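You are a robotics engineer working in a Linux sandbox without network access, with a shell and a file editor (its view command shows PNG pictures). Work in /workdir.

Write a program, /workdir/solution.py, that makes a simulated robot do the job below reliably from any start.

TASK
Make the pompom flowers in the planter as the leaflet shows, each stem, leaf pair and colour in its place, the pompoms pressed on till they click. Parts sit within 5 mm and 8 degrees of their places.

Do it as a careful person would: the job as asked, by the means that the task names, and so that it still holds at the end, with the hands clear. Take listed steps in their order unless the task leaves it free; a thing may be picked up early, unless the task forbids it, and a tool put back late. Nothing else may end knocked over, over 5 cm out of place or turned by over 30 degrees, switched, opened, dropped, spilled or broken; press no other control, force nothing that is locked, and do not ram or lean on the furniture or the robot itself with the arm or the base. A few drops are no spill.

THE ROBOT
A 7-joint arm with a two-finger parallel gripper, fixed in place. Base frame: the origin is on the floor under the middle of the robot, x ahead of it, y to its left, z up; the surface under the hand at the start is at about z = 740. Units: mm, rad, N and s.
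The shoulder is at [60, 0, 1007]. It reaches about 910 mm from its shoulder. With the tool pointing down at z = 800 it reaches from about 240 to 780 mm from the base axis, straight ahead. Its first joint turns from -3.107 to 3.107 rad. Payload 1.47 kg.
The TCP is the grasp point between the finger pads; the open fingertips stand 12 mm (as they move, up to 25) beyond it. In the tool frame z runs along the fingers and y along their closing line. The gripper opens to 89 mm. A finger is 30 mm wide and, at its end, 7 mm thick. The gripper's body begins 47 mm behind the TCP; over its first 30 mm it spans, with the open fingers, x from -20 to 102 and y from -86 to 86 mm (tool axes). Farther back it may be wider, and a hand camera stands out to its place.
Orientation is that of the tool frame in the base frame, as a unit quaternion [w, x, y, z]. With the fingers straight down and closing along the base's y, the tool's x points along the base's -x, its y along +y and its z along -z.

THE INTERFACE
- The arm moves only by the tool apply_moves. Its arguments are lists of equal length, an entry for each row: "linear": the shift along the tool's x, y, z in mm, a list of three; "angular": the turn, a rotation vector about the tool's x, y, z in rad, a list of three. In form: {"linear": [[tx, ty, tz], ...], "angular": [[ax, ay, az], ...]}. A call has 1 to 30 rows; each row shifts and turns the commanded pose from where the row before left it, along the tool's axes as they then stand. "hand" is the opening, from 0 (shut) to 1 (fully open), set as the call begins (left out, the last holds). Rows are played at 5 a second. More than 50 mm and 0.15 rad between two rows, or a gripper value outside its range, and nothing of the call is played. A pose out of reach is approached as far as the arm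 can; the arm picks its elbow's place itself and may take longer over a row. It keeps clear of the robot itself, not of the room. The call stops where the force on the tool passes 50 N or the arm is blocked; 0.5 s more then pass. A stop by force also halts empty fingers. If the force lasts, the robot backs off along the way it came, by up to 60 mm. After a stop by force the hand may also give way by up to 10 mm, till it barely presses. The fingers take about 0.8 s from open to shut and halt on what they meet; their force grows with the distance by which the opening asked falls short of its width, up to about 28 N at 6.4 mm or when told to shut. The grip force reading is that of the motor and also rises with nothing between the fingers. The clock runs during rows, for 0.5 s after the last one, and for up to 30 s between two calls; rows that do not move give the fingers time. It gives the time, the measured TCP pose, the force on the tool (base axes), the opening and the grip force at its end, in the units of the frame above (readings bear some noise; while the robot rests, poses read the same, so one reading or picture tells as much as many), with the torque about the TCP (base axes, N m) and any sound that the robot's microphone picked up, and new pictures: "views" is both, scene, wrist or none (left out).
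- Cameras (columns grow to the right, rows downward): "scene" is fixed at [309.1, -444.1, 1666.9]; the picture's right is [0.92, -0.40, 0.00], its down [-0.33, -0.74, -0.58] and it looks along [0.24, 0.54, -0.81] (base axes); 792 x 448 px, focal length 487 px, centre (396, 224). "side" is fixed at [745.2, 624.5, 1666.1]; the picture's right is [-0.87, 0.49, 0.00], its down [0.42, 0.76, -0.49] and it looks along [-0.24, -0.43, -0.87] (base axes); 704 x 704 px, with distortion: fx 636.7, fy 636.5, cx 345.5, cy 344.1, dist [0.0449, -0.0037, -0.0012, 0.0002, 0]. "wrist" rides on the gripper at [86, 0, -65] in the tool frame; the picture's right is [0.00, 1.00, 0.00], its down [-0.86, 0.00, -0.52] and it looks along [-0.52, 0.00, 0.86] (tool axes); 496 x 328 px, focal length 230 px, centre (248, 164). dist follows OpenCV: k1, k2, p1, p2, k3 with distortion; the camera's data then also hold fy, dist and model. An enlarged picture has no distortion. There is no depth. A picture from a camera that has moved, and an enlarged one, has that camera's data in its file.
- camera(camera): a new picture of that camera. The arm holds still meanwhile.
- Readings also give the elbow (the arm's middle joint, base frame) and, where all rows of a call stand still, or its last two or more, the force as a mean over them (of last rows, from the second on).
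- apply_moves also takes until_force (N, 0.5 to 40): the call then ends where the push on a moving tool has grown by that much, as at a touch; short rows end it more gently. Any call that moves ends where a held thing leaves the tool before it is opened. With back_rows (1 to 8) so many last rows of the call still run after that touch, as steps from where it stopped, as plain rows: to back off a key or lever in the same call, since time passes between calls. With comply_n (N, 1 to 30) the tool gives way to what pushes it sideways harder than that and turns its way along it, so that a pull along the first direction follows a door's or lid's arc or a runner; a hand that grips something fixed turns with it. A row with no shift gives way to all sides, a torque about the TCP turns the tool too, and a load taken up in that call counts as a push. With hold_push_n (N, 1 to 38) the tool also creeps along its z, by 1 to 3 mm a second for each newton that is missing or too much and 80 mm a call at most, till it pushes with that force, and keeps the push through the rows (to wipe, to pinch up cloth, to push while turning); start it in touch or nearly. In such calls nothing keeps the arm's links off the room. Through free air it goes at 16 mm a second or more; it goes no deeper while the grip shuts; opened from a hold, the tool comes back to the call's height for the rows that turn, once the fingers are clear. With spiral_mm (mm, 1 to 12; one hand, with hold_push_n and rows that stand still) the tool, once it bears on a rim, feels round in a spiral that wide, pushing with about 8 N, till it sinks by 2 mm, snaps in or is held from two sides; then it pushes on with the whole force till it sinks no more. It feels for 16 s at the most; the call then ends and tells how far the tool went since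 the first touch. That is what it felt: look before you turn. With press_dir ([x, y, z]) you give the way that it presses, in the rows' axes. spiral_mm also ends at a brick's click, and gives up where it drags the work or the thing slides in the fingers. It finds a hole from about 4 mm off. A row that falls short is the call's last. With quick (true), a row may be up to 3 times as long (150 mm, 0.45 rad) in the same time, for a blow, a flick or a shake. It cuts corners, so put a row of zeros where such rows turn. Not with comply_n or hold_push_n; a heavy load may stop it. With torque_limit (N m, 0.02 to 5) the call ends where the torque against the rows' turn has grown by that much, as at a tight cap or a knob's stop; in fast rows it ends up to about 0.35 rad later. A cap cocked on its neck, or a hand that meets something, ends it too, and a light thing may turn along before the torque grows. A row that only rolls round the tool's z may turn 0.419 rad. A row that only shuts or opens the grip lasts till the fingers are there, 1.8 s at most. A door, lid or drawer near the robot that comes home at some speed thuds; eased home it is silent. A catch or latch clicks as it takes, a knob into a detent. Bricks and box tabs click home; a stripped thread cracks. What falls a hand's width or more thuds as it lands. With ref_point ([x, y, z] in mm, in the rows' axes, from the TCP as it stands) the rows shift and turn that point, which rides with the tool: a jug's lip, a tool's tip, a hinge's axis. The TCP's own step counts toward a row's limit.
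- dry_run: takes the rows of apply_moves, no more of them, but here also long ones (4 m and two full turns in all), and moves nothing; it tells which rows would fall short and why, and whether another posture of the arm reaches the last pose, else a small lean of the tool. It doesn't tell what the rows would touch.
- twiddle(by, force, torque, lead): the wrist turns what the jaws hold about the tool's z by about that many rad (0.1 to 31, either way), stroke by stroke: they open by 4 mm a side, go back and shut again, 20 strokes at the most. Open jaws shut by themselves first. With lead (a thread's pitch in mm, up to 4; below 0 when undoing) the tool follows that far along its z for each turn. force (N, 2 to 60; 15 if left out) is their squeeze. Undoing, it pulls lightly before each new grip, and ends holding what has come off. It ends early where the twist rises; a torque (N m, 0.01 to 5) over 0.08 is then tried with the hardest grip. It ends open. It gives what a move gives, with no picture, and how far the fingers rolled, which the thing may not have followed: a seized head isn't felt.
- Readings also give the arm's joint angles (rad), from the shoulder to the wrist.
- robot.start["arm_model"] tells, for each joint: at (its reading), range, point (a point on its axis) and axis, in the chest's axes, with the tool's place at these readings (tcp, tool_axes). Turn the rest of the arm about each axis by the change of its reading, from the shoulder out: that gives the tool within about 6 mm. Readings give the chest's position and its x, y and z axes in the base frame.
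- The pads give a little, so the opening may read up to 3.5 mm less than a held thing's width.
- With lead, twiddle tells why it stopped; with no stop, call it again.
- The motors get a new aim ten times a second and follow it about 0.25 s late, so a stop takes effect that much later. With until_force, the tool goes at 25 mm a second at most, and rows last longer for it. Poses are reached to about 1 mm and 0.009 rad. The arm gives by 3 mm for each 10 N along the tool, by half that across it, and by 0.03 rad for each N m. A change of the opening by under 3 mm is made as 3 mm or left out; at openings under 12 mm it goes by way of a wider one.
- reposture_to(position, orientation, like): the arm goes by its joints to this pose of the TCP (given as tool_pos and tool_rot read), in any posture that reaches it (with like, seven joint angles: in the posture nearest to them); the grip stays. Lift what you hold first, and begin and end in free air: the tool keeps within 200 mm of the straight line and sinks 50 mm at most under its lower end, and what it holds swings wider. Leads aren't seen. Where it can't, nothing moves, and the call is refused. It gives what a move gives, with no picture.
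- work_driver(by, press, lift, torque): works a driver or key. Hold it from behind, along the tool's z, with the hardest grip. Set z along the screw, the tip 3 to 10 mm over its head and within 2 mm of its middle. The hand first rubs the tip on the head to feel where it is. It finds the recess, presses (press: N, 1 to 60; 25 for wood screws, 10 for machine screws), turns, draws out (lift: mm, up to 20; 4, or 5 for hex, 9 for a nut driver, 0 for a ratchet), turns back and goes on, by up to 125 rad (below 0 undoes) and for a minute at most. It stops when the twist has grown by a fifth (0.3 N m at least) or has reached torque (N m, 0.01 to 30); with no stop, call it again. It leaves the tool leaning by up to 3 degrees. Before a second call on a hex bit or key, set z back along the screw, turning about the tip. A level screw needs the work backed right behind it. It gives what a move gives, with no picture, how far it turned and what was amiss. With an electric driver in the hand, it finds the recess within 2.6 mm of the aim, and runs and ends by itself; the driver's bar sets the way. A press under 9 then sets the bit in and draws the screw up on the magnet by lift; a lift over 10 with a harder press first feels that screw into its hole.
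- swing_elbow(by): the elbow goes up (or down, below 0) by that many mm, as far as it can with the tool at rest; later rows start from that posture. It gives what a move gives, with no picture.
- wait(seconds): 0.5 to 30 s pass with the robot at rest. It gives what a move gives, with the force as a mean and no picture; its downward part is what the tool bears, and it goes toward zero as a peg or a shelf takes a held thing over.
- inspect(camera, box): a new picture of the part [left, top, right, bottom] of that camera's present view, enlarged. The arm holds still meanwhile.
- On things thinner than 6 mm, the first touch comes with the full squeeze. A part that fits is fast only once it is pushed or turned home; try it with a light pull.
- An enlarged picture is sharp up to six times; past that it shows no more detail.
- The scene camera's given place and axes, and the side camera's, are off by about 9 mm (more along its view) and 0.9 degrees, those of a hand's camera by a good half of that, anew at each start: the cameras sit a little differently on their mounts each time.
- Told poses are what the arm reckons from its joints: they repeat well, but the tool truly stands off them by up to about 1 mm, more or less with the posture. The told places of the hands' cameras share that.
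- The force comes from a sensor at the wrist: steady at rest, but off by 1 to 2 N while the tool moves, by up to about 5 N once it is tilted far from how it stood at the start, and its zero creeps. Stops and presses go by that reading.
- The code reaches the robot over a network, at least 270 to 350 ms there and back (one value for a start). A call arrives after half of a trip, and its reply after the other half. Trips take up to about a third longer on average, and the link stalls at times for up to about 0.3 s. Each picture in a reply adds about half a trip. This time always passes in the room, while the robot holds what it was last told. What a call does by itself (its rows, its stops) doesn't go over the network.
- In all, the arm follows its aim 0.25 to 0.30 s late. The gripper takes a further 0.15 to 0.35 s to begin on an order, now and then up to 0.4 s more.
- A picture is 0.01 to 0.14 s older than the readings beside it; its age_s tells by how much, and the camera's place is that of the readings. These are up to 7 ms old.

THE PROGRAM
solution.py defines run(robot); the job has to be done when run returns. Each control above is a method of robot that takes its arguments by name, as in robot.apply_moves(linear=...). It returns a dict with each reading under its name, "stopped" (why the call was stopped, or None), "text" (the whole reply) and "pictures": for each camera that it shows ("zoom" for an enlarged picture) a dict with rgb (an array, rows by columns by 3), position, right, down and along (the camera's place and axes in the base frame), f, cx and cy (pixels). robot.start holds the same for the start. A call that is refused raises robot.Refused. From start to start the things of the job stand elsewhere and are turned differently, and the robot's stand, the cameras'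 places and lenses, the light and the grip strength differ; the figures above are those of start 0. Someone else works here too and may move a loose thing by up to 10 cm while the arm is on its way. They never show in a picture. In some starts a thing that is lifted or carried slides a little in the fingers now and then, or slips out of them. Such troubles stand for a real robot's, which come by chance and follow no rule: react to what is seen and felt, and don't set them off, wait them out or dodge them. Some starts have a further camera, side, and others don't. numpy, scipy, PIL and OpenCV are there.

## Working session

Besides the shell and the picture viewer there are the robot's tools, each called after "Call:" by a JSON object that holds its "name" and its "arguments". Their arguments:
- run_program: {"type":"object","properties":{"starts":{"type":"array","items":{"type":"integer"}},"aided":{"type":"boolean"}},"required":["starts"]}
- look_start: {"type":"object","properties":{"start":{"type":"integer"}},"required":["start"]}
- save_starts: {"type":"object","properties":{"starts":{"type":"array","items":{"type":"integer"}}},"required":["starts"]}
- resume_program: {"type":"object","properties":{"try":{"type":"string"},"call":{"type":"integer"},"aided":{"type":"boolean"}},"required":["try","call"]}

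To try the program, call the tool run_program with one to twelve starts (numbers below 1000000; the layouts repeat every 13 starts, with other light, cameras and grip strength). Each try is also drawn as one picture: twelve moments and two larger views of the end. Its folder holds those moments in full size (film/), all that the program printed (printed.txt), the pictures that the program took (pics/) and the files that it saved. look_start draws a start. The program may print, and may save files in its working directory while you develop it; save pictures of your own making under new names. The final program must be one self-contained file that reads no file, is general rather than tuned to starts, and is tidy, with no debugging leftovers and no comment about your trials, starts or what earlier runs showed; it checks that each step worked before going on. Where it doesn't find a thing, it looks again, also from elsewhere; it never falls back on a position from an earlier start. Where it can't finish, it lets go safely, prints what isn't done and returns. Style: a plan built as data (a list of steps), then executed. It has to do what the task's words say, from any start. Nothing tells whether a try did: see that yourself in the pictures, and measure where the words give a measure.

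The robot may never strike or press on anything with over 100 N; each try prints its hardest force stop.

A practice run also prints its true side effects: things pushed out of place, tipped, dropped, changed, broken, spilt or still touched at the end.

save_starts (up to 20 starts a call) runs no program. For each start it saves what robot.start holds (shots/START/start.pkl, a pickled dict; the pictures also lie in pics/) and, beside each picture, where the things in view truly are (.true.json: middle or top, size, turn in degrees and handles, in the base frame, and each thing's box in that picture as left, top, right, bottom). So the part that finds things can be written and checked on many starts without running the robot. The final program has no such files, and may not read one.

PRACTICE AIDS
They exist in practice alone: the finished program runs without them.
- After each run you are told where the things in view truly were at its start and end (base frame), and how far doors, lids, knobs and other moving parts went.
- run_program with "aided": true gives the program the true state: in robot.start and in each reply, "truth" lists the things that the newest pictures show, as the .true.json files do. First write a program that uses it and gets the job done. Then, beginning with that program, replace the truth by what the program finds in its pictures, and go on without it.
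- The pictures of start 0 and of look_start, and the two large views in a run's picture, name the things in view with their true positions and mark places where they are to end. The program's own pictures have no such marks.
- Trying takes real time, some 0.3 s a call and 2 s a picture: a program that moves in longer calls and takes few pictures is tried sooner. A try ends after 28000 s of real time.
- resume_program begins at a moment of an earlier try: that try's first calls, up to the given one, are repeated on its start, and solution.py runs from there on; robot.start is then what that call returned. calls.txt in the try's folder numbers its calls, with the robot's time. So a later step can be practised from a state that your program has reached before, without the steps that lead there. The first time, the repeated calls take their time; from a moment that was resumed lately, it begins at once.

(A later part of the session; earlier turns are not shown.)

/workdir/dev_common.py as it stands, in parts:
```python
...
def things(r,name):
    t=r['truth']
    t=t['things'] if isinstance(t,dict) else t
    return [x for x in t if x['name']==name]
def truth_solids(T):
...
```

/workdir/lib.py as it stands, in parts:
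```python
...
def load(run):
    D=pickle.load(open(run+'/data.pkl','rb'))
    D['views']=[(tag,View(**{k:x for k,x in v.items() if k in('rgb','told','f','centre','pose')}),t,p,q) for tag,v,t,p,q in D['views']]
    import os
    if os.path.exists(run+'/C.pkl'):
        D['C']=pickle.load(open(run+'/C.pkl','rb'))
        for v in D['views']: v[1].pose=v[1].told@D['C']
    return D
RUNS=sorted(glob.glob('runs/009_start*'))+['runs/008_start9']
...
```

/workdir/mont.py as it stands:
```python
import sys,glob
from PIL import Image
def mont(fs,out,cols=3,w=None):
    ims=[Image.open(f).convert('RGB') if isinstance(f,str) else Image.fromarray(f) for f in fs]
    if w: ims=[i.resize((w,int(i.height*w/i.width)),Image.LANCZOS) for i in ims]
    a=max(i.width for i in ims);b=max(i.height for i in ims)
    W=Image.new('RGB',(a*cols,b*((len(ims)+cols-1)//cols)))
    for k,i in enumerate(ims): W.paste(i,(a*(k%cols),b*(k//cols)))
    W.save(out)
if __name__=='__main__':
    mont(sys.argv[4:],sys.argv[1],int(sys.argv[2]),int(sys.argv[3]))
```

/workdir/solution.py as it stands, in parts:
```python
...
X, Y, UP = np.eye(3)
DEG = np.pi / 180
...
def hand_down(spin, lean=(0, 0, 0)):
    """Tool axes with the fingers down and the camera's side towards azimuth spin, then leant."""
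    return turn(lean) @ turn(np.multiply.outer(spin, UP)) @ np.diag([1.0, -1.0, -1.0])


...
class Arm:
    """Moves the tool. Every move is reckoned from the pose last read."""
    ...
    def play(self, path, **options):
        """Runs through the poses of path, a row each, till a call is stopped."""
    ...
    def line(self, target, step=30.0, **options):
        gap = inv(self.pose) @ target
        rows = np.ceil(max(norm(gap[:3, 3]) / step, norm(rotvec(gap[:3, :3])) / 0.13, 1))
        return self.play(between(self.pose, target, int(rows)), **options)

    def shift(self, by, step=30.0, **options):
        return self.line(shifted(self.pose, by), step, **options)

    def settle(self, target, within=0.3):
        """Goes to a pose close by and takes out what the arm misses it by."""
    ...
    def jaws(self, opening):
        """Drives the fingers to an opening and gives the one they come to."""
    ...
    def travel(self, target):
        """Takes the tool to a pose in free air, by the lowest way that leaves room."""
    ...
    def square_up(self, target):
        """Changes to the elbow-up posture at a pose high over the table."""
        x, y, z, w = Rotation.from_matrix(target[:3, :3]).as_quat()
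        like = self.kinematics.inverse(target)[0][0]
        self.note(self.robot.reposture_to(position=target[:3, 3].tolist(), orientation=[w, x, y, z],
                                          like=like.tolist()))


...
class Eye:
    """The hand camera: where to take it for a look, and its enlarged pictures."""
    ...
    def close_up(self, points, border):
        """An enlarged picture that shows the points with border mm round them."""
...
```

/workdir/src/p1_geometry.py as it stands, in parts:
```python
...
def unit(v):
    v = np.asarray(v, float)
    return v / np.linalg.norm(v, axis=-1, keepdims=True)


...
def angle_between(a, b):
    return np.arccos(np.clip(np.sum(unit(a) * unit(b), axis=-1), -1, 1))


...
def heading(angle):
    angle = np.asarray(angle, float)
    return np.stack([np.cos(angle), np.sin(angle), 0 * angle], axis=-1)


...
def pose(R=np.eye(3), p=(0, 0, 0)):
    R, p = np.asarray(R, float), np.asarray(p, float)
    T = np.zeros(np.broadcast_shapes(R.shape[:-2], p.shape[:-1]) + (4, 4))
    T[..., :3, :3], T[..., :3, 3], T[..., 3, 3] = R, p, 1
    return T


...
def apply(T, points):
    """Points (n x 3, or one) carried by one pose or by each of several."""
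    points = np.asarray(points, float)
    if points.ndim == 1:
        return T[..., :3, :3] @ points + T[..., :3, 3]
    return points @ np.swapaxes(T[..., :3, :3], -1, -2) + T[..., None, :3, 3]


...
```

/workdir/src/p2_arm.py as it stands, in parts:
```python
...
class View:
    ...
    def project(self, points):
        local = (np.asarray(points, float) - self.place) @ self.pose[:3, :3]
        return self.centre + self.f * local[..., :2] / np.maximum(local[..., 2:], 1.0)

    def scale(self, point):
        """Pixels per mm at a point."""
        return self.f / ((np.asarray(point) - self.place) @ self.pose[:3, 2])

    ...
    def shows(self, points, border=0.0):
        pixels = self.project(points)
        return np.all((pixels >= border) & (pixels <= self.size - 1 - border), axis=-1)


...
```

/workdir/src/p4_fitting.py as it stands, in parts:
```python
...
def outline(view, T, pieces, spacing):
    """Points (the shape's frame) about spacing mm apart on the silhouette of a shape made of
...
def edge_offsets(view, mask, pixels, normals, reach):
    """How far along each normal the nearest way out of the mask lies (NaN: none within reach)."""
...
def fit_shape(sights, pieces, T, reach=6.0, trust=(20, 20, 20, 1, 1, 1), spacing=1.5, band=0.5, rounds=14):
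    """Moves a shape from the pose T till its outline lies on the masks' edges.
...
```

```bash
cd /workdir && cat src/p2_arm.py src/p4_fitting.py
```

```text
# ---------------------------------------------------------------- moving the arm

NO_LOAD = np.zeros((0, 4))
STILL = {"linear": [[0, 0, 0]], "angular": [[0, 0, 0]]}


class Arm:
    """Moves the tool. Every move is reckoned from the pose last read."""

    def __init__(self, robot, obstacles):
        self.robot, self.obstacles = robot, obstacles
        self.kinematics = Kinematics(robot.start)
        self.load = NO_LOAD
        self.note(robot.start)
        self.rest_force = self.force

    def note(self, reply):
        w, x, y, z = reply["tool_rot"]
        self.pose = pose(Rotation.from_quat([x, y, z, w]).as_matrix(), reply["tool_pos"])
        self.joints = np.array(reply["joint angles"])
        self.opening = reply["opening"]
        self.force = np.array(reply["wrist_force"])
        self.reply = reply
        return reply

    def play(self, path, **options):
        """Runs through the poses of path, a row each, till a call is stopped."""
        steps = inv(np.concatenate([self.pose[None], path[:-1]])) @ path
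        for part in np.array_split(steps, -(-len(steps) // 30)):
            reply = self.note(self.robot.apply_moves(
                linear=part[:, :3, 3].tolist(), angular=rotvec(part[:, :3, :3]).tolist(), **options))
            if reply["stopped"]:
                break
        return reply

    def line(self, target, step=30.0, **options):
        gap = inv(self.pose) @ target
        rows = np.ceil(max(norm(gap[:3, 3]) / step, norm(rotvec(gap[:3, :3])) / 0.13, 1))
        return self.play(between(self.pose, target, int(rows)), **options)

    def shift(self, by, step=30.0, **options):
        return self.line(shifted(self.pose, by), step, **options)

    def settle(self, target, within=0.3):
        """Goes to a pose close by and takes out what the arm misses it by."""
        for _ in range(4):
            if self.line(target)["stopped"]:
                raise Trouble("the hand met something")
            miss = inv(self.pose) @ target
            if norm(miss[:3, 3]) < within and norm(rotvec(miss[:3, :3])) < 0.005:
                break

    def jaws(self, opening):
        """Drives the fingers to an opening and gives the one they come to."""
        self.note(self.robot.apply_moves(hand=float(np.clip(opening / FULL_OPEN, 0, 1)), **STILL))
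        for _ in range(4):
            before = self.opening
            self.note(self.robot.apply_moves(**STILL))
            if abs(self.opening - before) < 0.3:
                break
        return self.opening

    def gaps(self, poses, postures, opening=None, solids=None, enough=60.0):
        """The room left round hand, load and forearm at each pose."""
        solids = self.obstacles() if solids is None else solids
        balls = np.vstack([hand_balls(self.opening if opening is None else opening), self.load])
        return np.minimum(clearance(poses, balls, solids, enough), self.forearm_gaps(postures, solids))

    def forearm_gaps(self, postures, solids):
        centres, radii = self.kinematics.balls(postures)
        return np.min([(solid.distance(centres) - radii).min(1) for solid in solids], axis=0)

    def raised(self, T, q, height):
        """A posture with the tool above T, at that height, drawn in as far as need be."""
        inward = -unit((T[:3, 3] - self.kinematics.shoulder) * [1, 1, 0])
        lift = max(0.0, height - T[2, 3]) * UP
        tries = np.array([shifted(T, lift + pull * inward) for pull in (0, 30, 60, 100, 150, 220, -60, -120)])
        postures, good = self.kinematics.inverse(tries, q)
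        return postures[np.argmax(good)] if good.any() else q

    def route(self, corners):
        """Poses and postures along straight ways in joint space, a row apart."""
        postures = []
        for a, b in zip(corners[:-1], corners[1:]):
            probe = self.kinematics.forward(np.linspace(a, b, 13))[0]
            steps = inv(probe[:-1]) @ probe[1:]
            rows = 12 * max(norm(steps[:, :3, 3]).max() / 42, norm(rotvec(steps[:, :3, :3])).max() / 0.13)
            if rows > 0.02:
                postures += list(np.linspace(a, b, int(np.ceil(rows)) + 1)[1:])
        postures = np.array(postures or [corners[-1]])
        return self.kinematics.forward(postures)[0], postures

    def travel(self, target):
        """Takes the tool to a pose in free air, by the lowest way that leaves room."""
        goal, good = self.kinematics.inverse(target)
        if not good[0]:
            raise Trouble("a pose is out of reach")
        here, goal = self.joints, goal[0]
        ends = self.gaps(np.array([self.pose, target]), np.array([here, goal]))
        best = (-np.inf, None)
        for height in (0, 840, 890, 940, 990, 1040, 1090, 1140):
            path, postures = self.route([here, self.raised(self.pose, here, height),
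                                         self.raised(target, goal, height), goal])
            way = np.cumsum(norm(np.diff(path[:, :3, 3], axis=0, prepend=self.pose[None, :3, 3])))
            wanted = np.minimum(45, np.minimum(ends[0] + 0.1 * way, ends[1] + 0.1 * (way[-1] - way)) - 4)
            gaps = self.gaps(path, postures)
            spare = (gaps - wanted).min() - 100 * (gaps.min() < min(ends.min() - 4, 6))
            best = max(best, (spare, path), key=lambda b: b[0])
            if spare >= 0:
                break
        if best[0] < -60:
            raise Trouble("no clear way")
        path = np.concatenate([best[1][:-1], [target] * 4])
        if self.play(path)["stopped"]:
            raise Trouble("stopped on the way: " + self.reply["stopped"])
        if norm(self.pose[:3, 3] - target[:3, 3]) > 12:
            raise Trouble("fell short of a pose")

    def square_up(self, target):
        """Changes to the elbow-up posture at a pose high over the table."""
        x, y, z, w = Rotation.from_matrix(target[:3, :3]).as_quat()
        like = self.kinematics.inverse(target)[0][0]
        self.note(self.robot.reposture_to(position=target[:3, 3].tolist(), orientation=[w, x, y, z],
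                                          like=like.tolist()))


# ---------------------------------------------------------------- pictures

@dataclass
class View:
    """A picture with its camera. The camera's frame is right, down, along."""
    rgb: np.ndarray
    told: np.ndarray
    f: float
    centre: np.ndarray
    pose: np.ndarray

    @classmethod
    def of(cls, picture, correction=np.eye(4)):
        axes = np.array([picture["right"], picture["down"], picture["along"]]).T
        told = pose(Rotation.from_matrix(axes).as_matrix(), picture["position"])
        centre = np.array([picture["cx"], picture["cy"]]) - 0.5
        return cls(np.asarray(picture["rgb"]), told, picture["f"], centre, told @ correction)

    @cached_property
    def smooth(self):
        return cv2.GaussianBlur(self.rgb.astype(np.float32), (0, 0), 0.8)

    @property
    def place(self):
        return self.pose[:3, 3]

    @property
    def size(self):
        return np.array(self.rgb.shape[1::-1])

    def project(self, points):
        local = (np.asarray(points, float) - self.place) @ self.pose[:3, :3]
        return self.centre + self.f * local[..., :2] / np.maximum(local[..., 2:], 1.0)

    def scale(self, point):
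        """Pixels per mm at a point."""
        return self.f / ((np.asarray(point) - self.place) @ self.pose[:3, 2])

    def ray(self, pixels):
        flat = (np.asarray(pixels, float) - self.centre) / self.f
        return unit(np.concatenate([flat, np.ones_like(flat[..., :1])], -1) @ self.pose[:3, :3].T)

    def at_height(self, pixels, z):
        rays = self.ray(pixels)
        return self.place + rays * (z - self.place[2]) / np.minimum(rays[..., 2:], -1e-3)

    def shows(self, points, border=0.0):
        pixels = self.project(points)
        return np.all((pixels >= border) & (pixels <= self.size - 1 - border), axis=-1)


class Eye:
    """The hand camera: where to take it for a look, and its enlarged pictures."""

    def __init__(self, arm):
        self.arm = arm
        self.lens = View.of(arm.robot.start["pictures"]["wrist"])
        self.told_mount = inv(arm.pose) @ self.lens.told
        self.correction = np.eye(4)

    @property
    def mount(self):
        """The camera's pose in the tool frame."""
        return self.told_mount @ self.correction

    def tool_of(self, view):
        return view.told @ inv(self.told_mount)

    def picture(self):
        reply = self.arm.robot.camera(camera="wrist")
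        return View.of(reply["pictures"]["wrist"], self.correction)

    def close_up(self, points, border):
        """An enlarged picture that shows the points with border mm round them."""
        points, lens = np.atleast_2d(points), self.lens
        lens.pose = self.arm.pose @ self.mount
        pixels, spare = lens.project(points) + 0.5, border * lens.scale(points)[:, None]
        low, high = (pixels - spare).min(0), (pixels + spare).max(0)
        size = lens.size * np.clip(((high - low) / lens.size).max(), 1 / 6, 1)
        corner = np.clip((low + high - size) / 2, 0, lens.size - size)
        reply = self.arm.robot.inspect(camera="wrist", box=np.r_[corner, corner + size].round().astype(int).tolist())
        return View.of(reply["pictures"]["zoom"], self.correction)

    def viewpoint(self, point, radius, directions, distance, blockers=()):
        """The tool pose nearest at hand from which the camera, standing off in one of the
        directions, has a free view of the ball at point. None if there is none."""
        arm, mount = self.arm, self.mount
        places = point + distance * unit(np.atleast_2d(directions))
        places = places[[self.in_sight(place, point, radius, blockers) for place in places]]
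        outward = np.cross(unit((point - arm.kinematics.shoulder) * [1, 1, 0]), UP)
        across = np.cross(UP, outward)
        leans = [0 * UP, 0.3 * outward, 0.6 * outward, -0.4 * outward, 0.45 * across, -0.45 * across]
        axes = np.concatenate([hand_down(np.arange(0, 360, 20) * DEG, lean) for lean in leans])
        poses = pose(axes[None], places[:, None] - axes @ mount[:3, 3]).reshape(-1, 4, 4)
        seen = apply(inv(poses @ mount), point)
        flat = seen[:, :2] / np.maximum(seen[:, 2:], 1.0)
        edge = self.lens.centre / self.lens.f - 1.25 * radius / distance
        sight = unit(apply(inv(poses), point) - mount[:3, 3])
        balls = np.vstack([finger_balls(arm.opening), arm.load])
        to_balls = balls[:, :3] - mount[:3, 3]
        apart = np.arccos(np.clip(sight @ unit(to_balls).T, -1, 1)) - balls[:, 3] / norm(to_balls)
        keep = np.all(np.abs(flat) < edge, 1) & (apart.min(1) > radius / distance + 0.04)
        poses, flat = poses[keep], flat[keep]
        if not len(poses):
            return None
        postures, good = arm.kinematics.inverse(poses)
        cost = np.abs(postures - arm.joints) @ [2, 2, 1, 1, 1, 1, 0.6] + 1.5 * norm(flat)
        for i in sorted(np.flatnonzero(good), key=lambda i: cost[i])[:60]:
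            if arm.gaps(poses[i], postures[i])[0] > 22:
                return poses[i]
        return None

    @staticmethod
    def in_sight(place, point, radius, blockers):
        way = np.linspace(point + radius * unit(place - point), place, 40)
        return all((solid.distance(way) > np.linspace(0.7 * radius, 2, 40)).all() for solid in blockers)

    def look(self, point, radius, directions, distance=220.0, blockers=()):
        """Goes and takes an enlarged picture of the ball at point; None if it can't be seen so."""
        target = self.viewpoint(point, radius, directions, distance, blockers)
        if target is None:
            return None
        self.arm.travel(target)
        return self.close_up(point, radius)


def from_above(azimuths, elevation):
    """Directions that rise by elevation towards the azimuths."""
    return heading(azimuths) * np.cos(elevation) + UP * np.sin(elevation)


# ---------------------------------------------------------------- fitting shapes to pictures

def outline(view, T, pieces, spacing):
    """Points (the shape's frame) about spacing mm apart on the silhouette of a shape made of
    convex pieces, and the silhouette's outward normals in the picture."""
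    hulls = []
    for piece in pieces:
        pixels = view.project(apply(T, piece))
        order = cv2.convexHull(pixels.astype(np.float32), returnPoints=False)[:, 0]
        edges = np.roll(pixels[order], -1, 0) - pixels[order]
        lengths = norm(edges) + 1e-9
        hulls.append((piece[order], pixels[order], lengths, edges[:, ::-1] * [1, -1] / lengths[:, None]))
    step = spacing * view.scale(T[:3, 3])
    points, normals = [], []
    for i, (corners, _, lengths, outward) in enumerate(hulls):
        ends = np.cumsum(lengths)
        marks = np.arange(step / 2, ends[-1], step)
        k = np.searchsorted(ends, marks)
        share = 1 - (ends[k] - marks) / lengths[k]
        spots = corners[k] + share[:, None] * (corners[(k + 1) % len(corners)] - corners[k])
        pixels = view.project(apply(T, spots))
        free = np.ones(len(spots), bool)
        for j, (_, rim, _, rim_normals) in enumerate(hulls):
            if j != i:
                free &= (pixels @ rim_normals.T - np.sum(rim * rim_normals, 1)).max(1) > 0.1 * step
        points.append(spots[free])
        normals.append(outward[k][free])
    return np.vstack(points), np.vstack(normals)


def sample(image, pixels):
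    pixels = pixels.astype(np.float32)
    return cv2.remap(image, pixels[..., 0], pixels[..., 1], cv2.INTER_LINEAR, borderMode=cv2.BORDER_REPLICATE)


def edge_offsets(view, mask, pixels, normals, reach):
    """How far along each normal the nearest way out of the mask lies (NaN: none within reach)."""
    steps = np.arange(-int(reach) - 1, int(reach) + 2.0)
    inside = sample(mask, pixels[:, None] + steps[:, None] * normals[:, None]) > 0.5
    middles = steps[:-1] + 0.5
    away = np.where(inside[:, :-1] & ~inside[:, 1:], np.abs(middles), np.inf)
    rough = middles[away.argmin(1)]
    fine = np.arange(-2.5, 3.0, 0.5)
    colours = sample(view.smooth, pixels[:, None] + (rough[:, None] + fine)[..., None] * normals[:, None])
    change = np.maximum(0, np.einsum("nkc,nc->nk", np.diff(colours, axis=1), colours[:, -1] - colours[:, 0]))
    weights = change ** 2 + 1e-9
    offsets = rough + weights @ (fine[:-1] + 0.25) / weights.sum(1)
    return np.where(np.isfinite(away.min(1)), offsets, np.nan)


@dataclass
class Fit:
    pose: np.ndarray
    share: float    # of the outline that lies on an edge in the pictures


def fit_shape(sights, pieces, T, reach=6.0, trust=(20, 20, 20, 1, 1, 1), spacing=1.5, band=0.5, rounds=14):
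    """Moves a shape from the pose T till its outline lies on the masks' edges.

    sights: (view, mask) pairs. trust: how far T may be off, along and about the shape's own axes."""
    first, stiffness = T, np.diag(np.asarray(trust, float) ** -2)
    for turn_no in range(rounds + 1):
        width = max(band, reach * 0.65 ** turn_no)
        rows, misses, total = [np.zeros((0, 6))], [np.zeros(0)], 0
        for view, mask in sights:
            points, normals = outline(view, T, pieces, spacing)
            shown = view.shows(apply(T, points), 2)
            points, normals = points[shown], normals[shown]
            if not len(points):
                continue
            world = apply(T, points)
            pixels, scale = view.project(world), view.scale(world)
            offsets = edge_offsets(view, mask, pixels, normals, 2 * width * scale.mean() + 1) / scale
            flat = np.sum(normals * (pixels - view.centre), 1, keepdims=True) / view.f
            outward = np.hstack([normals, -flat]) @ view.pose[:3, :3].T @ T[:3, :3]
            found = np.isfinite(offsets)
            rows.append(np.hstack([outward, np.cross(points, outward)])[found])
            misses.append(offsets[found])
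            total += len(points)
        J, miss = np.vstack(rows), np.concatenate(misses)
        if turn_no == rounds:
            return Fit(T, np.sum(np.abs(miss) < 1.5 * band) / max(total, 20))
        weights = spacing / 3 / width ** 2 / (1 + (2 * miss / width) ** 2)
        back = inv(T) @ first
        pull = stiffness @ np.r_[back[:3, 3], rotvec(back[:3, :3])]
        step = np.linalg.solve(J.T @ (J * weights[:, None]) + stiffness, J.T @ (weights * miss) + pull)
        T = T @ pose(turn(step[3:]), step[:3])
```

```bash
cd /workdir && cat lib.py dev_common.py dev_collect.py; cat t4.py; cat t6.py
```

```text
import pickle,glob,sys,time
from mont import mont
for _f in sorted(glob.glob('/workdir/src/p*.py')): exec(compile(open(_f).read(),_f,'exec'))
np.set_printoptions(precision=2,suppress=True,linewidth=170)
def load(run):
    D=pickle.load(open(run+'/data.pkl','rb'))
    D['views']=[(tag,View(**{k:x for k,x in v.items() if k in('rgb','told','f','centre','pose')}),t,p,q) for tag,v,t,p,q in D['views']]
    import os
    if os.path.exists(run+'/C.pkl'):
        D['C']=pickle.load(open(run+'/C.pkl','rb'))
        for v in D['views']: v[1].pose=v[1].told@D['C']
    return D
RUNS=sorted(glob.glob('runs/009_start*'))+['runs/008_start9']
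def draw(v,T,pieces,k=2,col=(255,0,0),im=None):
    if im is None: im=cv2.resize(v.rgb,None,fx=k,fy=k,interpolation=cv2.INTER_CUBIC)
    p,n=outline(v,T,pieces,0.8)
    for u in (v.project(apply(T,p))+.5)*k-.5: cv2.circle(im,tuple(int(round(a)) for a in u),1,col,-1)
    return im

import pickle, time as _time
def things(r,name):
    t=r['truth']
    t=t['things'] if isinstance(t,dict) else t
    return [x for x in t if x['name']==name]
def truth_solids(T):
    S=[Solid(pose(p=[600,0,640]),(1500,1500,100)),Solid(pose(p=[1090,0,900]),(100,1500,1000))]
    for t in T:
        R=turn(UP*t['yaw']*DEG);c=np.array(t['centre']);h=np.array(t['size'])/2
        if t['name']=='flower leaflet': continue
        S.append(Solid(pose(R,c),h+(5 if t['tilt'] else 0)))
    S.append(Solid(pose(turn([0,35*DEG,0]),[910,0,850]),(30,420,190)))
    return S
def run(robot):
    T=robot.start['truth'];T=T['things'] if isinstance(T,dict) else T
    S=[truth_solids(T)+[Solid(pose(p=[600,0,800]),(300,700,105))]]
    arm=Arm(robot,lambda:S[0]);eye=Eye(arm)
    D={'start':{k:v for k,v in robot.start.items()},'views':[]}
    def keep(tag,v,t=None):
        if v is not None: D['views'].append((tag,v.__dict__.copy(),t,arm.pose,arm.joints))
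        else: print('no view',tag,t)
    seen={}
    def upd(r):
        for t in (r['truth']['things'] if isinstance(r['truth'],dict) else r['truth']): seen[(t['name'],tuple(t['centre']))]=t
    upd(robot.start)
    arm.square_up(pose(hand_down(np.pi/2*np.sign(-arm.joints[6])),[480,arm.pose[1,3]*0.5,1060]))
    for x,y,s in ((520,110,-90),(520,-390,-90),(520,-170,90),(520,330,90)):
        arm.travel(pose(hand_down(s*DEG),[x,y+(86 if s<0 else -86),1060]))
        r=robot.camera(camera='wrist');upd(r);keep('survey',View.of(r['pictures']['wrist']))
    T=list(seen.values());D['truth']=T;S[0]=truth_solids(T)
    P=[t for t in T if t['name']=='wooden planter'][0];pc=np.array(P['centre'])+[0,0,25];ax=heading(P['yaw']*DEG)
    arm.jaws(89)
    for az,el in ((0,88),(90,55),(180,50),(270,55),(0,55),(135,40)):
        azs=P['yaw']*DEG+np.array([az-15,az,az+15])*DEG
        tg=eye.viewpoint(pc,80,from_above(azs,el*DEG),230)
        if tg is None: print('no planter view',az,el);continue
        arm.travel(tg);keep('planter',eye.close_up([pc+112*ax,pc-112*ax],20),P)
    for t in sorted(T,key=lambda t:t['centre'][1]):
        c=np.array(t['centre']);b=azimuth(c)
        own=[s for s in S[0] if norm(s.pose[:3,3]-c)>1 and np.max(s.half)<160 and not (abs(s.half[2]-14)<.1 or abs(s.half[2]-10)<.1)]
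        if t['name']=='leaf pair':
            for azs,el in ((b+np.pi+np.array([0.]),75),(b+np.array([100,120,140])*DEG,48),(b-np.array([100,120,140])*DEG,48)):
                keep('leaf',eye.look(c,40,from_above(azs,el*DEG),220,own),t)
        if t['name']=='pompom head':
            for azs,el in ((b+np.array([100,120,140,-100,-120,-140])*DEG,50),)+(((b+np.array([0,60,-60,180])*DEG,65),) if t['tilt'] else ()):
                keep('pompom',eye.look(c,32,from_above(azs,el*DEG),220,own),t)
    st=[t for t in T if t['name'].endswith(' stem')];c=np.mean([t['centre'] for t in st],0);ry=st[0]['yaw']*DEG
    for az in (ry-0.5,ry+np.pi+0.5):
        tg=eye.viewpoint(c,120,from_above(az+np.array([-.2,0,.2]),45*DEG),300)
        if tg is None: print('no stems view');continue
        arm.travel(tg);keep('stems',eye.picture(),None)
        for t in st[:3]:
            keep('stem',eye.close_up([np.r_[t['centre'][:2],768],np.r_[t['centre'][:2],t['foot_top_z'][1]]],12),t)
    pickle.dump(D,open('data.pkl','wb'))
exec(open('lib.py').read())
def holes_in(v,P):
    g=v.rgb.astype(np.float32).mean(2)
    out=[]
    for k in range(5):
        p=np.array(P['centre'])+[0,0,25]+heading(P['yaw']*DEG)*56*(k-2)
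        if not v.shows(p,12): continue
        u=v.project(p);r=int(22*v.scale(p))
        x0,y0=max(0,int(u[0])-r),max(0,int(u[1])-r)
        c=g[y0:int(u[1])+r,x0:int(u[0])+r]
        c4=cv2.resize(c,None,fx=4,fy=4,interpolation=cv2.INTER_CUBIC)
        w=np.median(c)
        lab,n=ndimage.label(c4<0.75*w)
        best=None
        for i,s in enumerate(ndimage.find_objects(lab)):
            if s[0].start==0 or s[1].start==0 or s[0].stop==c4.shape[0] or s[1].stop==c4.shape[1]: continue
            m=lab==i+1
            if best is None or m.sum()>best.sum(): best=m
        if best is None or best.sum()<200: continue
        cn=cv2.findContours(best.astype(np.uint8),0,1)[0][0]
        (a,b),ax,_=cv2.fitEllipse(cn)
        out.append((k,np.array([(a+.5)/4-.5+x0,(b+.5)/4-.5+y0]),max(ax)/4/v.scale(p)))
    return out
crops=[]
for r in sorted(glob.glob('runs/009_start*')):
    D=load(r)
    M0=np.mean([(inv(p)@v.told) for tag,v,t,p,q in D['views']],0);M0=pose(Rotation.from_matrix(M0[:3,:3]).as_matrix(),M0[:3,3])
    obs=[(v,p,holes_in(v,t)) for tag,v,t,p,q in D['views'] if tag=='planter'];P=[t for t in D['truth'] if 'planter' in t['name']][0]
    for mode in ('cam','tool'):
        def res(x):
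            C=pose(turn(x[3:6]),x[:3]);e=[]
            for v,p,hs in obs:
                v.pose=(v.told if mode=='cam' else p@M0)@C
                for k,u,d in hs:
                    w=x[6:9]+heading(x[9])*x[10]*(k-2);e+=list((v.project(w)-u)/v.scale(w))
            return np.array(e)
        s=least_squares(res,np.r_[np.zeros(6),np.array(P['centre'])+[0,0,25],P['yaw']*DEG,56],x_scale=np.r_[1,1,1,.005,.005,.005,1,1,1,.01,.3])
        print(r[-7:],mode,len(s.fun)//2,'rms %.2f'%np.sqrt(np.mean(s.fun**2)),s.x[:3],s.x[3:6]/DEG,s.x[6:9]-P['centre']-[0,0,25],'%.2f %.2f'%(s.x[9]/DEG-P['yaw'],s.x[10]),'d %.1f'%np.median([d for v,p,hs in obs for k,u,d in hs]))
    for v,p,hs in obs[1:5]:
        u=hs[0][1].astype(int);c=v.rgb[max(0,u[1]-16):u[1]+16,max(0,u[0]-16):u[0]+16];crops.append(cv2.resize(c,(128,128),interpolation=cv2.INTER_CUBIC))
mont(crops,'v/a.png',8)
exec(open('lib.py').read())
def chroma(v):
    c=np.log(v.smooth+4);return np.stack([c[...,0]-c[...,1],c[...,2]-c[...,1]],-1)
def lathe(profile,n=24):
    a=heading(np.arange(n)*2*np.pi/n)
    return np.vstack([r*a+z*UP for r,z in profile])
def leaf(p):
    r0,r1,r2,z1,z2,h,x0,z0,pitch,L,th=p[:11];w=p[11:]
    hub=lathe([(r0,0),(r1,z1),(r2,z2),(r2,h-z2),(r1,h-z1),(r0,h)])
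    s=np.array([0,.07,.15,.25,.35,.47,.6,.73,.87,1])*L
    b=np.array([[a,sg*ww,t*th/2] for a,ww in zip(s,w) for sg in(-1,1) for t in(-1,1)])
    b=b@turn(-pitch*Y).T+[x0,0,z0]
    return [hub,b,b*[-1,-1,1]]
p=np.array([6.5,7.7,8.3,1.2,4,14,7.5,7,0.44,29,2.4,1.5,4,6,7.5,8,7.6,6.5,4.8,2.6,.2])
items=[]
for r in RUNS:
    D=load(r)
    tab=np.median(np.concatenate([chroma(v)[:200,100:400].reshape(-1,2) for tag,v,*_ in D['views'] if tag=='survey']),0)
    for t in D['truth']:
        if t['name']!='leaf pair' or t['tilt'] not in (0,89): continue
        S=[(v,((tab-chroma(v)).min(-1)>0.17).astype(np.float32)) for tag,v,tt,*_ in D['views'] if tag=='leaf' and tt['centre']==t['centre']]
        if len(S)<3: continue
        best=None
        for roll in ((0,) if t['tilt']==0 else (89,-89)):
            R=turn(UP*t['yaw']*DEG)@turn(X*roll*DEG)
            f=fit_shape(S,leaf(p),pose(R,t['centre']-R@[0,0,10.5]),reach=3)
            if best is None or f.share>best.share: best=f
        items.append([S,best.pose,t])
print(len(items))
for it in range(4):
    # alternate: edge points -> shape params (per-view pose free via small refit)
    obs=[]
    for item in items:
        S,T,t=item
        f=fit_shape(S,leaf(p),T,reach=1.5,rounds=6);item[1]=f.pose
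        for v,m in S:
            g=fit_shape([(v,m)],leaf(p),f.pose,reach=0.7,rounds=3,trust=(.3,.3,.3,.002,.002,.002))
            pts,n=outline(v,g.pose,leaf(p),1.5);u=v.project(apply(g.pose,pts));o=edge_offsets(v,m,u,n,6);k=np.isfinite(o)
            obs.append((v,g.pose,(u+o[:,None]*n)[k]))
    def res(q):
        e=[];P=leaf(q)
        for v,T,u in obs:
            d=[]
            for piece in P:
                px=v.project(apply(T,piece));px=px[cv2.convexHull(px.astype(np.float32),returnPoints=False)[:,0]]
                ed=np.roll(px,-1,0)-px;nn=unit(ed[:,::-1]*[1,-1]+1e-12)
                d.append((u@nn.T-np.sum(px*nn,1)).max(1))
            e.append(np.min(d,0)/v.scale(T[:3,3]))
        return np.r_[np.concatenate(e),0.3*(q-p)]
    s=least_squares(res,p,loss='soft_l1',f_scale=0.1,diff_step=1e-3,max_nfev=6);p=s.x
    print(p,np.median(np.abs(s.fun)))
P=leaf(p);A=np.vstack(P);print(A.min(0),A.max(0))
for S,T,t in items[::2]:
    print(apply(T,[0,0,10.5])-t['centre'],'%.1f %.1f'%(wrap(azimuth(T[:3,0])-t['yaw']*DEG,np.pi)/DEG,angle_between(T[:3,2],UP)/DEG-t['tilt']),'%.2f'%fit_shape(S,P,T,reach=.5,rounds=1).share,end=' | ')
side=[i for i in items if i[2]['tilt']][0]
mont([draw(v,T,P,1.5) for S,T,t in (items[0],side) for v,m in S[:2]],'v/a.png',2)
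```

```bash
cd /workdir && cat > t7.py <<'EOF'
exec(open('lib.py').read())
D=load('runs/009_start0')
for t in D['truth']: print(t)
ims=[v.rgb for tag,v,t,p,q in D['views'] if tag=='stem']
print([ (t['name'],v.rgb.shape) for tag,v,t,p,q in D['views'] if tag=='stem'])
mont(ims,'v/a.png',3)
EOF
python t7.py
```

```text
{'name': 'wooden planter', 'centre': [526.0, 86.0, 765.0], 'size': [310.0, 82.0, 50.0], 'yaw': 122.0, 'tilt': 0, 'foot_top_z': [740.0, 790.0]}
{'name': 'medium stem', 'centre': [562.0, 318.0, 807.0], 'size': [10.0, 10.0, 122.0], 'yaw': -94.0, 'tilt': 0, 'foot_top_z': [746.0, 868.0]}
{'name': 'leaf pair', 'centre': [743.0, 449.0, 756.0], 'size': [68.0, 17.0, 21.0], 'yaw': 7.0, 'tilt': 0, 'foot_top_z': [746.0, 767.0]}
{'name': 'long stem', 'centre': [729.0, 307.0, 823.0], 'size': [10.0, 10.0, 155.0], 'yaw': -94.0, 'tilt': 0, 'foot_top_z': [746.0, 901.0]}
{'name': 'leaf pair', 'centre': [692.0, 344.0, 756.0], 'size': [68.0, 17.0, 21.0], 'yaw': -2.0, 'tilt': 0, 'foot_top_z': [746.0, 767.0]}
{'name': 'short stem', 'centre': [674.0, 310.0, 790.0], 'size': [10.0, 10.0, 89.0], 'yaw': -94.0, 'tilt': 0, 'foot_top_z': [746.0, 835.0]}
{'name': 'long stem', 'centre': [506.0, 322.0, 823.0], 'size': [10.0, 10.0, 155.0], 'yaw': -94.0, 'tilt': 0, 'foot_top_z': [746.0, 901.0]}
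{'name': 'leaf pair', 'centre': [665.0, 450.0, 756.0], 'size': [68.0, 17.0, 21.0], 'yaw': -125.0, 'tilt': 0, 'foot_top_z': [746.0, 767.0]}
{'name': 'medium stem', 'centre': [618.0, 314.0, 807.0], 'size': [10.0, 10.0, 122.0], 'yaw': -94.0, 'tilt': 0, 'foot_top_z': [746.0, 868.0]}
{'name': 'leaf pair', 'centre': [532.0, 475.0, 756.0], 'size': [68.0, 17.0, 21.0], 'yaw': 65.0, 'tilt': 0, 'foot_top_z': [746.0, 767.0]}
{'name': 'pompom head', 'centre': [628.0, -302.0, 766.0], 'size': [42.0, 42.0, 41.0], 'yaw': -179.0, 'tilt': 0, 'foot_top_z': [746.0, 787.0]}
{'name': 'pompom head', 'centre': [493.0, -206.0, 766.0], 'size': [42.0, 42.0, 41.0], 'yaw': -6.0, 'tilt': 0, 'foot_top_z': [746.0, 787.0]}
{'name': 'pompom head', 'centre': [570.0, -257.0, 766.0], 'size': [42.0, 42.0, 41.0], 'yaw': 18.0, 'tilt': 0, 'foot_top_z': [746.0, 787.0]}
{'name': 'pompom head', 'centre': [663.0, -205.0, 766.0], 'size': [42.0, 42.0, 41.0], 'yaw': 95.0, 'tilt': 0, 'foot_top_z': [746.0, 787.0]}
{'name': 'pompom head', 'centre': [707.0, -302.0, 766.0], 'size': [42.0, 42.0, 41.0], 'yaw': -151.0, 'tilt': 0, 'foot_top_z': [746.0, 787.0]}
{'name': 'stem board', 'centre': [622.0, 374.0, 754.0], 'size': [210.0, 290.0, 28.0], 'yaw': -94.0, 'tilt': 0, 'foot_top_z': [740.0, 768.0]}
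{'name': 'pompom board', 'centre': [575.0, -264.0, 750.0], 'size': [210.0, 290.0, 20.0], 'yaw': -60.0, 'tilt': 0, 'foot_top_z': [740.0, 760.0]}
[('medium stem', (328, 496, 3)), ('long stem', (328, 496, 3)), ('short stem', (328, 496, 3)), ('medium stem', (328, 496, 3)), ('long stem', (328, 496, 3)), ('short stem', (328, 496, 3))]
```

View /workdir/start0/pics/000_scene.png

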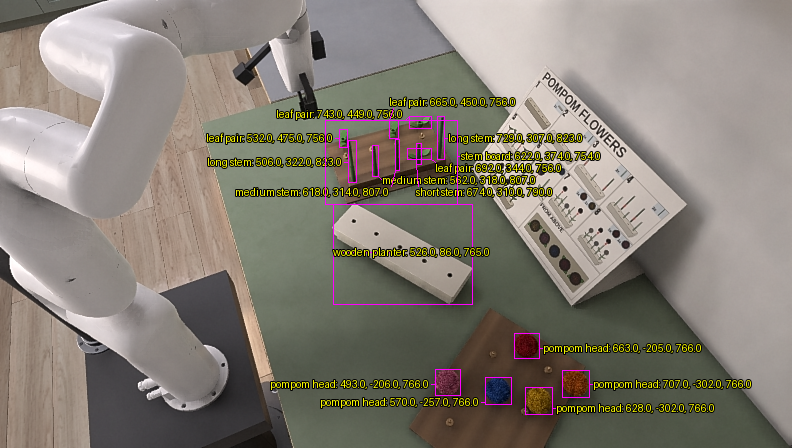

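View /workdir/v/a.png

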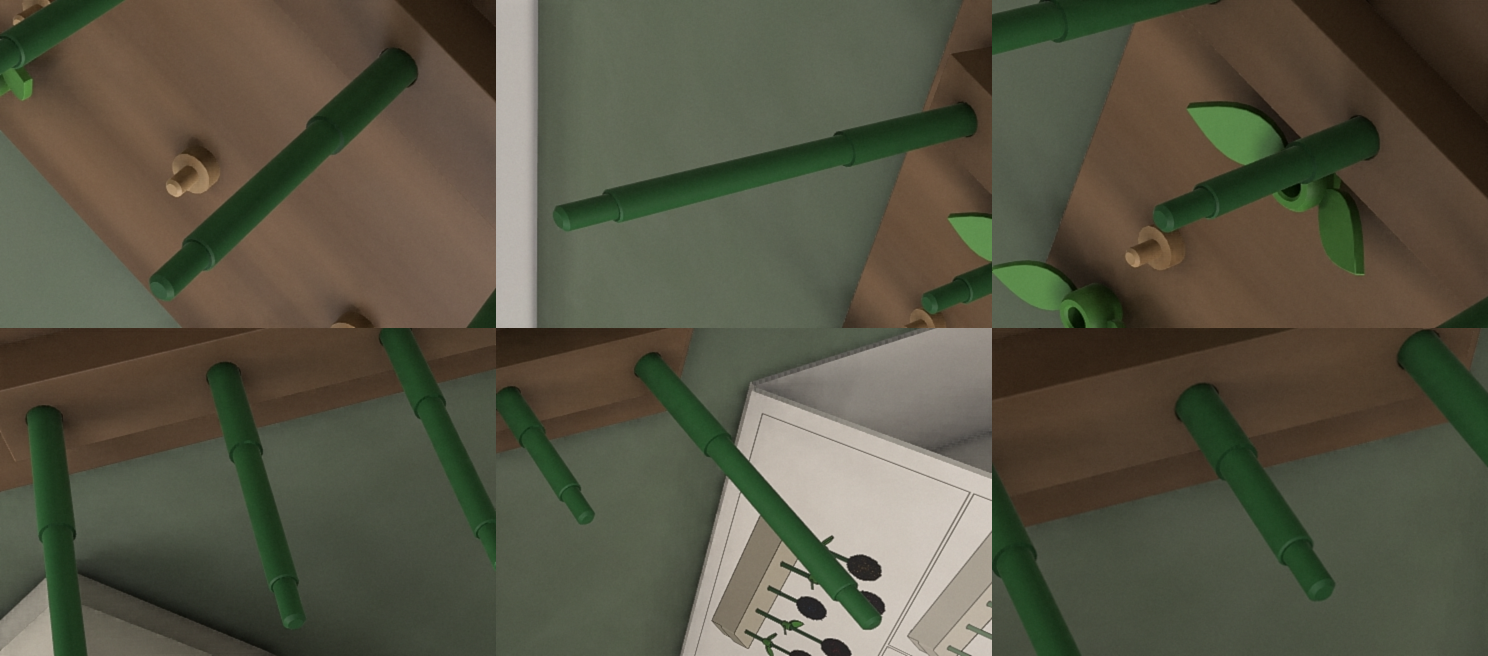

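```bash
cd /workdir && cat > t7.py <<'EOF'
exec(open('lib.py').read())
def chroma(v):
    c=np.log(v.smooth+4);return np.stack([c[...,0]-c[...,1],c[...,2]-c[...,1]],-1)
def lathe(profile,n=24):
    a=heading(np.arange(n)*2*np.pi/n)
    return np.vstack([r*a+z*UP for r,z in profile])
def stem(L,s,r0=5,r1=4,r2=3,tip=12,ch=1.2):
    return [lathe([(r0,22),(r0,s)]),lathe([(r1,s),(r1,L-tip)]),lathe([(r2,L-tip),(r2,L-ch),(r2-ch,L)])]
for name,L,s0 in (('short stem',89,47),('medium stem',122,60),('long stem',155,72)):
  obs=[]
  for r in RUNS:
    D=load(r)
    tab=np.median(np.concatenate([chroma(v)[:200,100:400].reshape(-1,2) for tag,v,*_ in D['views'] if tag=='survey']),0)
    for t in D['truth']:
        if t['name']!=name: continue
        S=[(v,((tab-chroma(v)).min(-1)>0.17).astype(np.float32)) for tag,v,tt,*_ in D['views'] if tag=='stem' and tt['centre']==t['centre']]
        if len(S)<2: continue
        f=fit_shape(S,stem(L,s0),pose(p=np.r_[t['centre'][:2],746]),reach=3,trust=(5,5,3,.05,.05,.001))
        print(r[-7:],name,apply(f.pose,[0,0,L/2])-t['centre'],'tilt %.1f'%(angle_between(f.pose[:3,2],UP)/DEG),'%.2f'%f.share)
        for v,m in S:
            g=fit_shape([(v,m)],stem(L,s0),f.pose,reach=0.7,rounds=3,trust=(.3,.3,.3,.002,.002,.002))
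            pts,n=outline(v,g.pose,stem(L,s0),0.5);u=v.project(apply(g.pose,pts));k=v.shows(apply(g.pose,pts),3)&(pts[:,2]>27);u,n=u[k],n[k];o=edge_offsets(v,m,u,n,6);k=np.isfinite(o)
            obs.append((v,g.pose,(u+o[:,None]*n)[k]))
  def res(q):
        e=[];P=stem(*q)
        for v,T,u in obs:
            d=[]
            for piece in P:
                px=v.project(apply(T,piece));px=px[cv2.convexHull(px.astype(np.float32),returnPoints=False)[:,0]]
                ed=np.roll(px,-1,0)-px;nn=unit(ed[:,::-1]*[1,-1]+1e-12)
                d.append((u@nn.T-np.sum(px*nn,1)).max(1))
            e.append(np.min(d,0)/v.scale(T[:3,3]))
        return np.concatenate(e)
  best=None
  for s1 in (s0-8,s0-4,s0,s0+4,s0+8):
    s=least_squares(res,[L,s1,5,4,3,12,1.2],loss='soft_l1',f_scale=0.1,diff_step=3e-3,max_nfev=10)
    if best is None or s.cost<best.cost: best=s
  print(name,best.x,np.median(np.abs(best.fun)))
EOF
python t7.py
```

```text
_start0 short stem [-0.67  1.06 -0.56] tilt 0.4 0.86
_start1 short stem [ 0.45  0.69 -0.99] tilt 0.2 0.90
start11 short stem [-0.49  0.05  1.04] tilt 0.2 0.98
start18 short stem [ 1.83  0.79 -0.65] tilt 0.1 0.97
_start2 short stem [-1.31  0.03  0.06] tilt 0.1 0.97
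start20 short stem [ 0.13 -0.8   0.01] tilt 0.1 0.93
start29 short stem [ 0.34 -0.17 -0.53] tilt 0.2 0.90
_start4 short stem [0.74 0.54 0.62] tilt 0.1 0.98
_start6 short stem [ 0.22  1.09 -0.55] tilt 0.2 0.89
_start8 short stem [-0.8   1.23 -0.96] tilt 0.1 0.98
_start9 short stem [ 0.57 -0.44 -0.1 ] tilt 0.3 0.99
short stem [89.57 45.31  4.87  3.91  2.95 13.67  1.23] 0.05534156923664271
_start0 medium stem [-0.38  0.51 -1.39] tilt 0.9 0.97
_start1 medium stem [ 0.56 -0.68 -1.37] tilt 0.2 0.90
start11 medium stem [-0.29 -0.63  0.2 ] tilt 0.0 0.91
start18 medium stem [ 1.66  0.36 -1.38] tilt 0.2 0.80
_start2 medium stem [-1.22  0.3  -0.6 ] tilt 0.2 0.98
start20 medium stem [-0.16  0.48  0.34] tilt 0.2 0.87
start29 medium stem [ 0.41  0.79 -1.36] tilt 0.4 0.91
_start4 medium stem [ 0.36  0.98 -0.41] tilt 0.2 0.89
_start6 medium stem [ 0.83  0.25 -1.14] tilt 0.3 0.95
_start8 medium stem [-1.67  0.7  -1.55] tilt 0.4 0.93
_start9 medium stem [ 0.71 -0.02 -0.86] tilt 0.4 0.98
medium stem [122.43  58.77   4.82   3.89   2.92  13.61   1.21] 0.058699943994038654
_start0 long stem [ 0.28  0.12 -0.42] tilt 0.1 0.98
_start1 long stem [ 0.49  0.69 -0.97] tilt 0.2 0.96
start11 long stem [-0.64  0.42  1.01] tilt 0.1 0.99
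start18 long stem [ 1.92  1.11 -0.64] tilt 0.2 0.99
_start2 long stem [-1.35 -0.02  0.03] tilt 0.1 0.99
start20 long stem [ 0.26 -0.93  0.13] tilt 0.1 0.96
start29 long stem [ 0.4  -0.3  -0.39] tilt 0.2 0.99
_start4 long stem [0.42 1.29 0.59] tilt 0.1 0.96
_start6 long stem [ 0.11  0.48 -0.76] tilt 0.1 0.99
_start8 long stem [-0.83  1.91 -0.89] tilt 0.0 0.98
_start9 long stem [0.43 0.04 0.11] tilt 0.3 0.98
long stem [155.54  71.6    4.88   3.9    2.91  13.68   1.43] 0.04221951605036595
```

```bash
cd /workdir
cat > dev_exp1.py <<'EOF'
def run(robot):
    T=robot.start['truth'];T=T['things'] if isinstance(T,dict) else T
    S=[truth_solids(T)]
    arm=Arm(robot,lambda:S[0]);eye=Eye(arm)
    arm.square_up(pose(hand_down(np.pi/2*np.sign(-arm.joints[6])),[480,arm.pose[1,3]*0.5,1060]))
    def say(tag):
        r=arm.reply;print(tag,np.round(arm.pose[:3,3],1),'F',np.round(arm.force,1),'op',arm.opening,r.get('gripper_force'),r['stopped'],'|',[l for l in r['text'].split('\n') if 'ound' in l or 'click' in l])
    def truth(name):
        r=robot.camera(camera='scene');print([(t['centre'],t['yaw'],t['tilt']) for t in things(r,name)])
    P=[t for t in T if t['name']=='wooden planter'][0];pc=np.array(P['centre'])+[0,0,25];ax=heading(P['yaw']*DEG)
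    def stem(xy,top,k,L):
        arm.jaws(40)
        R=hand_down(0)
        arm.travel(pose(R,[*xy,top+45]))
        arm.settle(pose(R,[*xy,top-15]));arm.jaws(0);say('grip')
        for i in range(4):
            arm.shift(UP*8,4);say('lift')
        arm.shift(UP*110)
        h=pc+ax*62*k
        arm.line(pose(R,[h[0],h[1],790+L-15+60]))
        arm.settle(pose(R,[h[0],h[1],790+L-15+4]));say('over')
        eye.close_up(h,20)
        arm.shift(-UP*50,3,until_force=10);say('in');print('depth',790+L-15-arm.pose[2,3])
        arm.play(np.array([arm.pose]*3),hold_push_n=15,spiral_mm=4);say('spiral');print(arm.reply['text'])
        print('depth',790+L-15-arm.pose[2,3])
        arm.jaws(40);arm.shift(UP*70)
        return h
    h1=stem((562,318),868,2,122);truth('medium stem')
    h2=stem((506,322),901,1,155);truth('long stem')
EOF
cat src/p1*.py src/p2*.py src/p4*.py dev_common.py dev_exp1.py > solution.py
```

```text
(no output)
```

Call:
{"name": "run_program", "arguments": {"starts": [0], "aided": true}}

```text
start 0: the program ran to its end; ended at 107 s after 51 calls; force stops 0; side effects: none; picture: runs/010_start0/film.png
truly, at the start (base frame, mm): wooden planter middle [526.0, 86.0, 765.0], turned 122.0 degrees; medium stem middle [562.0, 318.0, 807.0], turned -94.0 degrees; leaf pair middle [743.0, 449.0, 756.0], turned 7.0 degrees; long stem middle [729.0, 307.0, 823.0], turned -94.0 degrees; leaf pair middle [692.0, 344.0, 756.0], turned -2.0 degrees; short stem middle [674.0, 310.0, 790.0], turned -94.0 degrees; long stem middle [506.0, 322.0, 823.0], turned -94.0 degrees; leaf pair middle [665.0, 450.0, 756.0], turned -125.0 degrees; medium stem middle [618.0, 314.0, 807.0], turned -94.0 degrees; leaf pair middle [532.0, 475.0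, 756.0], turned 65.0 degrees; pompom head middle [628.0, -302.0, 766.0], turned -179.0 degrees; pompom head middle [493.0, -206.0, 766.0], turned -6.0 degrees; pompom head middle [570.0, -257.0, 766.0], turned 18.0 degrees; pompom head middle [663.0, -205.0, 766.0], turned 95.0 degrees; pompom head middle [707.0, -302.0, 766.0], turned -151.0 degrees; stem board middle [622.0, 374.0, 754.0], turned -94.0 degrees
truly, at the end (base frame, mm): wooden planter middle [530.0, 90.0, 765.0], turned 125.0 degrees; medium stem middle [458.0, 192.0, 827.0], turned -89.0 degrees; leaf pair middle [743.0, 449.0, 756.0], turned 7.0 degrees; long stem middle [729.0, 307.0, 823.0], turned -94.0 degrees; leaf pair middle [692.0, 344.0, 756.0], turned -2.0 degrees; short stem middle [674.0, 311.0, 790.0], turned -94.0 degrees; long stem middle [506.0, 147.0, 861.0], turned -90.0 degrees; leaf pair middle [665.0, 450.0, 756.0], turned -125.0 degrees; medium stem middle [618.0, 314.0, 807.0], turned -94.0 degrees; leaf pair middle [532.0, 476.0, 756.0], turned 65.0 degrees; pompom head middle [628.0, -302.0, 766.0], turned -179.0 degrees; pompom head middle [493.0, -206.0, 766.0], turned -6.0 degrees; pompom head middle [570.0, -257.0, 766.0], turned 18.0 degrees; pompom head middle [663.0, -205.0, 766.0], turned 95.0 degrees; pompom head middle [707.0, -302.0, 766.0], turned -151.0 degrees; stem board middle [622.0, 374.0, 754.0], turned -94.0 degrees
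 | []
lift [562.3 318.8 870. ] F [-0.2  0.  -0.1] op 8.0 28.2 None | []
lift [561.8 318.4 877.4] F [-0.1  0.1  0.2] op 8.0 28.1 None | []
lift [562.2 318.8 885.5] F [-0.2 -0.1 -0.3] op 8.0 28.0 None | []
over [460.2 191.  901.1] F [0.  0.1 0.3] op 8.0 27.9 None | []
in [460.2 191.9 873.1] F [ 0.4 -1.  -0.1] op 8.0 27.3 stopped in row 13: the force on the tool changed by as much as was asked; the commanded pose now lies on the row's line, as far along as the tool got | []
depth 23.899999999999977
spiral [463.3 192.9 870.3] F [-8.1  0.9  8.6] op 8.0 27.4 None | []
t: 49.8
tool_pos: [463.3, 192.9, 870.3]
tool_rot: [-0.002, 1.0, 0.012, -0.005]
wrist_force: [-8.1, 0.9, 8.6]
mean force: [-0.42, -1.29, 8.14]
wrist_torque: [-0.1, 0.18, 0.0]
opening: 8.0
gripper_force: 27.4
joint angles: [0.463, 0.063, -0.019, 2.264, 0.012, 0.824, 0.41]
elbow: [124.2, 30.9, 1295.9]
joints allow a turn about the tool's z of: [2.618, -3.491]
the tool went since the first touch: [2.2, 1.3, -2.6]
chest position: [-0.3, -0.1, 1007.1]
chest axes: [[1.0, 0.0, 0.0003], [0.0, 1.0, 0.0], [-0.0003, 0.0, 1.0]]
depth 26.700000000000045
[([459.0, 192.0, 827.0], -89.0, 0), ([618.0, 314.0, 807.0], -94.0, 0)]
grip [506.4 322.3 886. ] F [ 0.1 -0.2 -0.1] op 8.0 27.8 None | []
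lift [506.1 322.3 894.3] F [ 0.1  0.  -0.2] op 8.0 27.9 None | []
lift [506.2 322.1 902.9] F [ 0.  -0.1 -0.1] op 8.0 27.7 None | []
lift [506.4 322.3 910.7] F [ 0.1  0.2 -0.3] op 8.0 27.8 None | []
lift [506.  323.  918.9] F [ 0.2  0.1 -0.1] op 8.0 28.1 None | []
over [492.9 139.8 933.3] F [ 0.  -0.2 -0.1] op 8.0 27.9 None | []
in [494.4 138.9 929.7] F [0.4 0.2 0. ] op 8.0 27.8 stopped in row 6: the force on the tool changed by as much as was asked; the commanded pose now lies on the row's line, as far along as the tool got | []
depth 0.2999999999999545
spiral [493.9 139.9 927.7] F [ 0.6 -0.1  7.9] op 8.0 28.1 None | []
t: 102.0
tool_pos: [493.9, 139.9, 927.7]
tool_rot: [-0.001, 1.0, 0.009, 0.004]
wrist_force: [0.6, -0.1, 7.9]
mean force: [0.34, -0.4, 7.75]
wrist_torque: [-0.01, 0.02, 0.0]
opening: 8.0
gripper_force: 28.1
joint angles: [0.34, -0.007, -0.028, 2.169, -0.002, 0.972, 0.297]
elbow: [107.9, 15.0, 1300.0]
joints allow a turn about the tool's z of: [2.618, -3.316]
the tool went since the first touch: [-0.7, 0.1, -1.8]
chest position: [-0.1, -0.1, 1007.1]
chest axes: [[1.0, 0.0, 0.0001], [0.0, 1.0, 0.0], [-0.0001, 0.0, 1.0]]
depth 2.2999999999999545
[([729.0, 307.0, 823.0], -94.0, 0), ([506.0, 147.0, 861.0], -90.0, 11)]
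```

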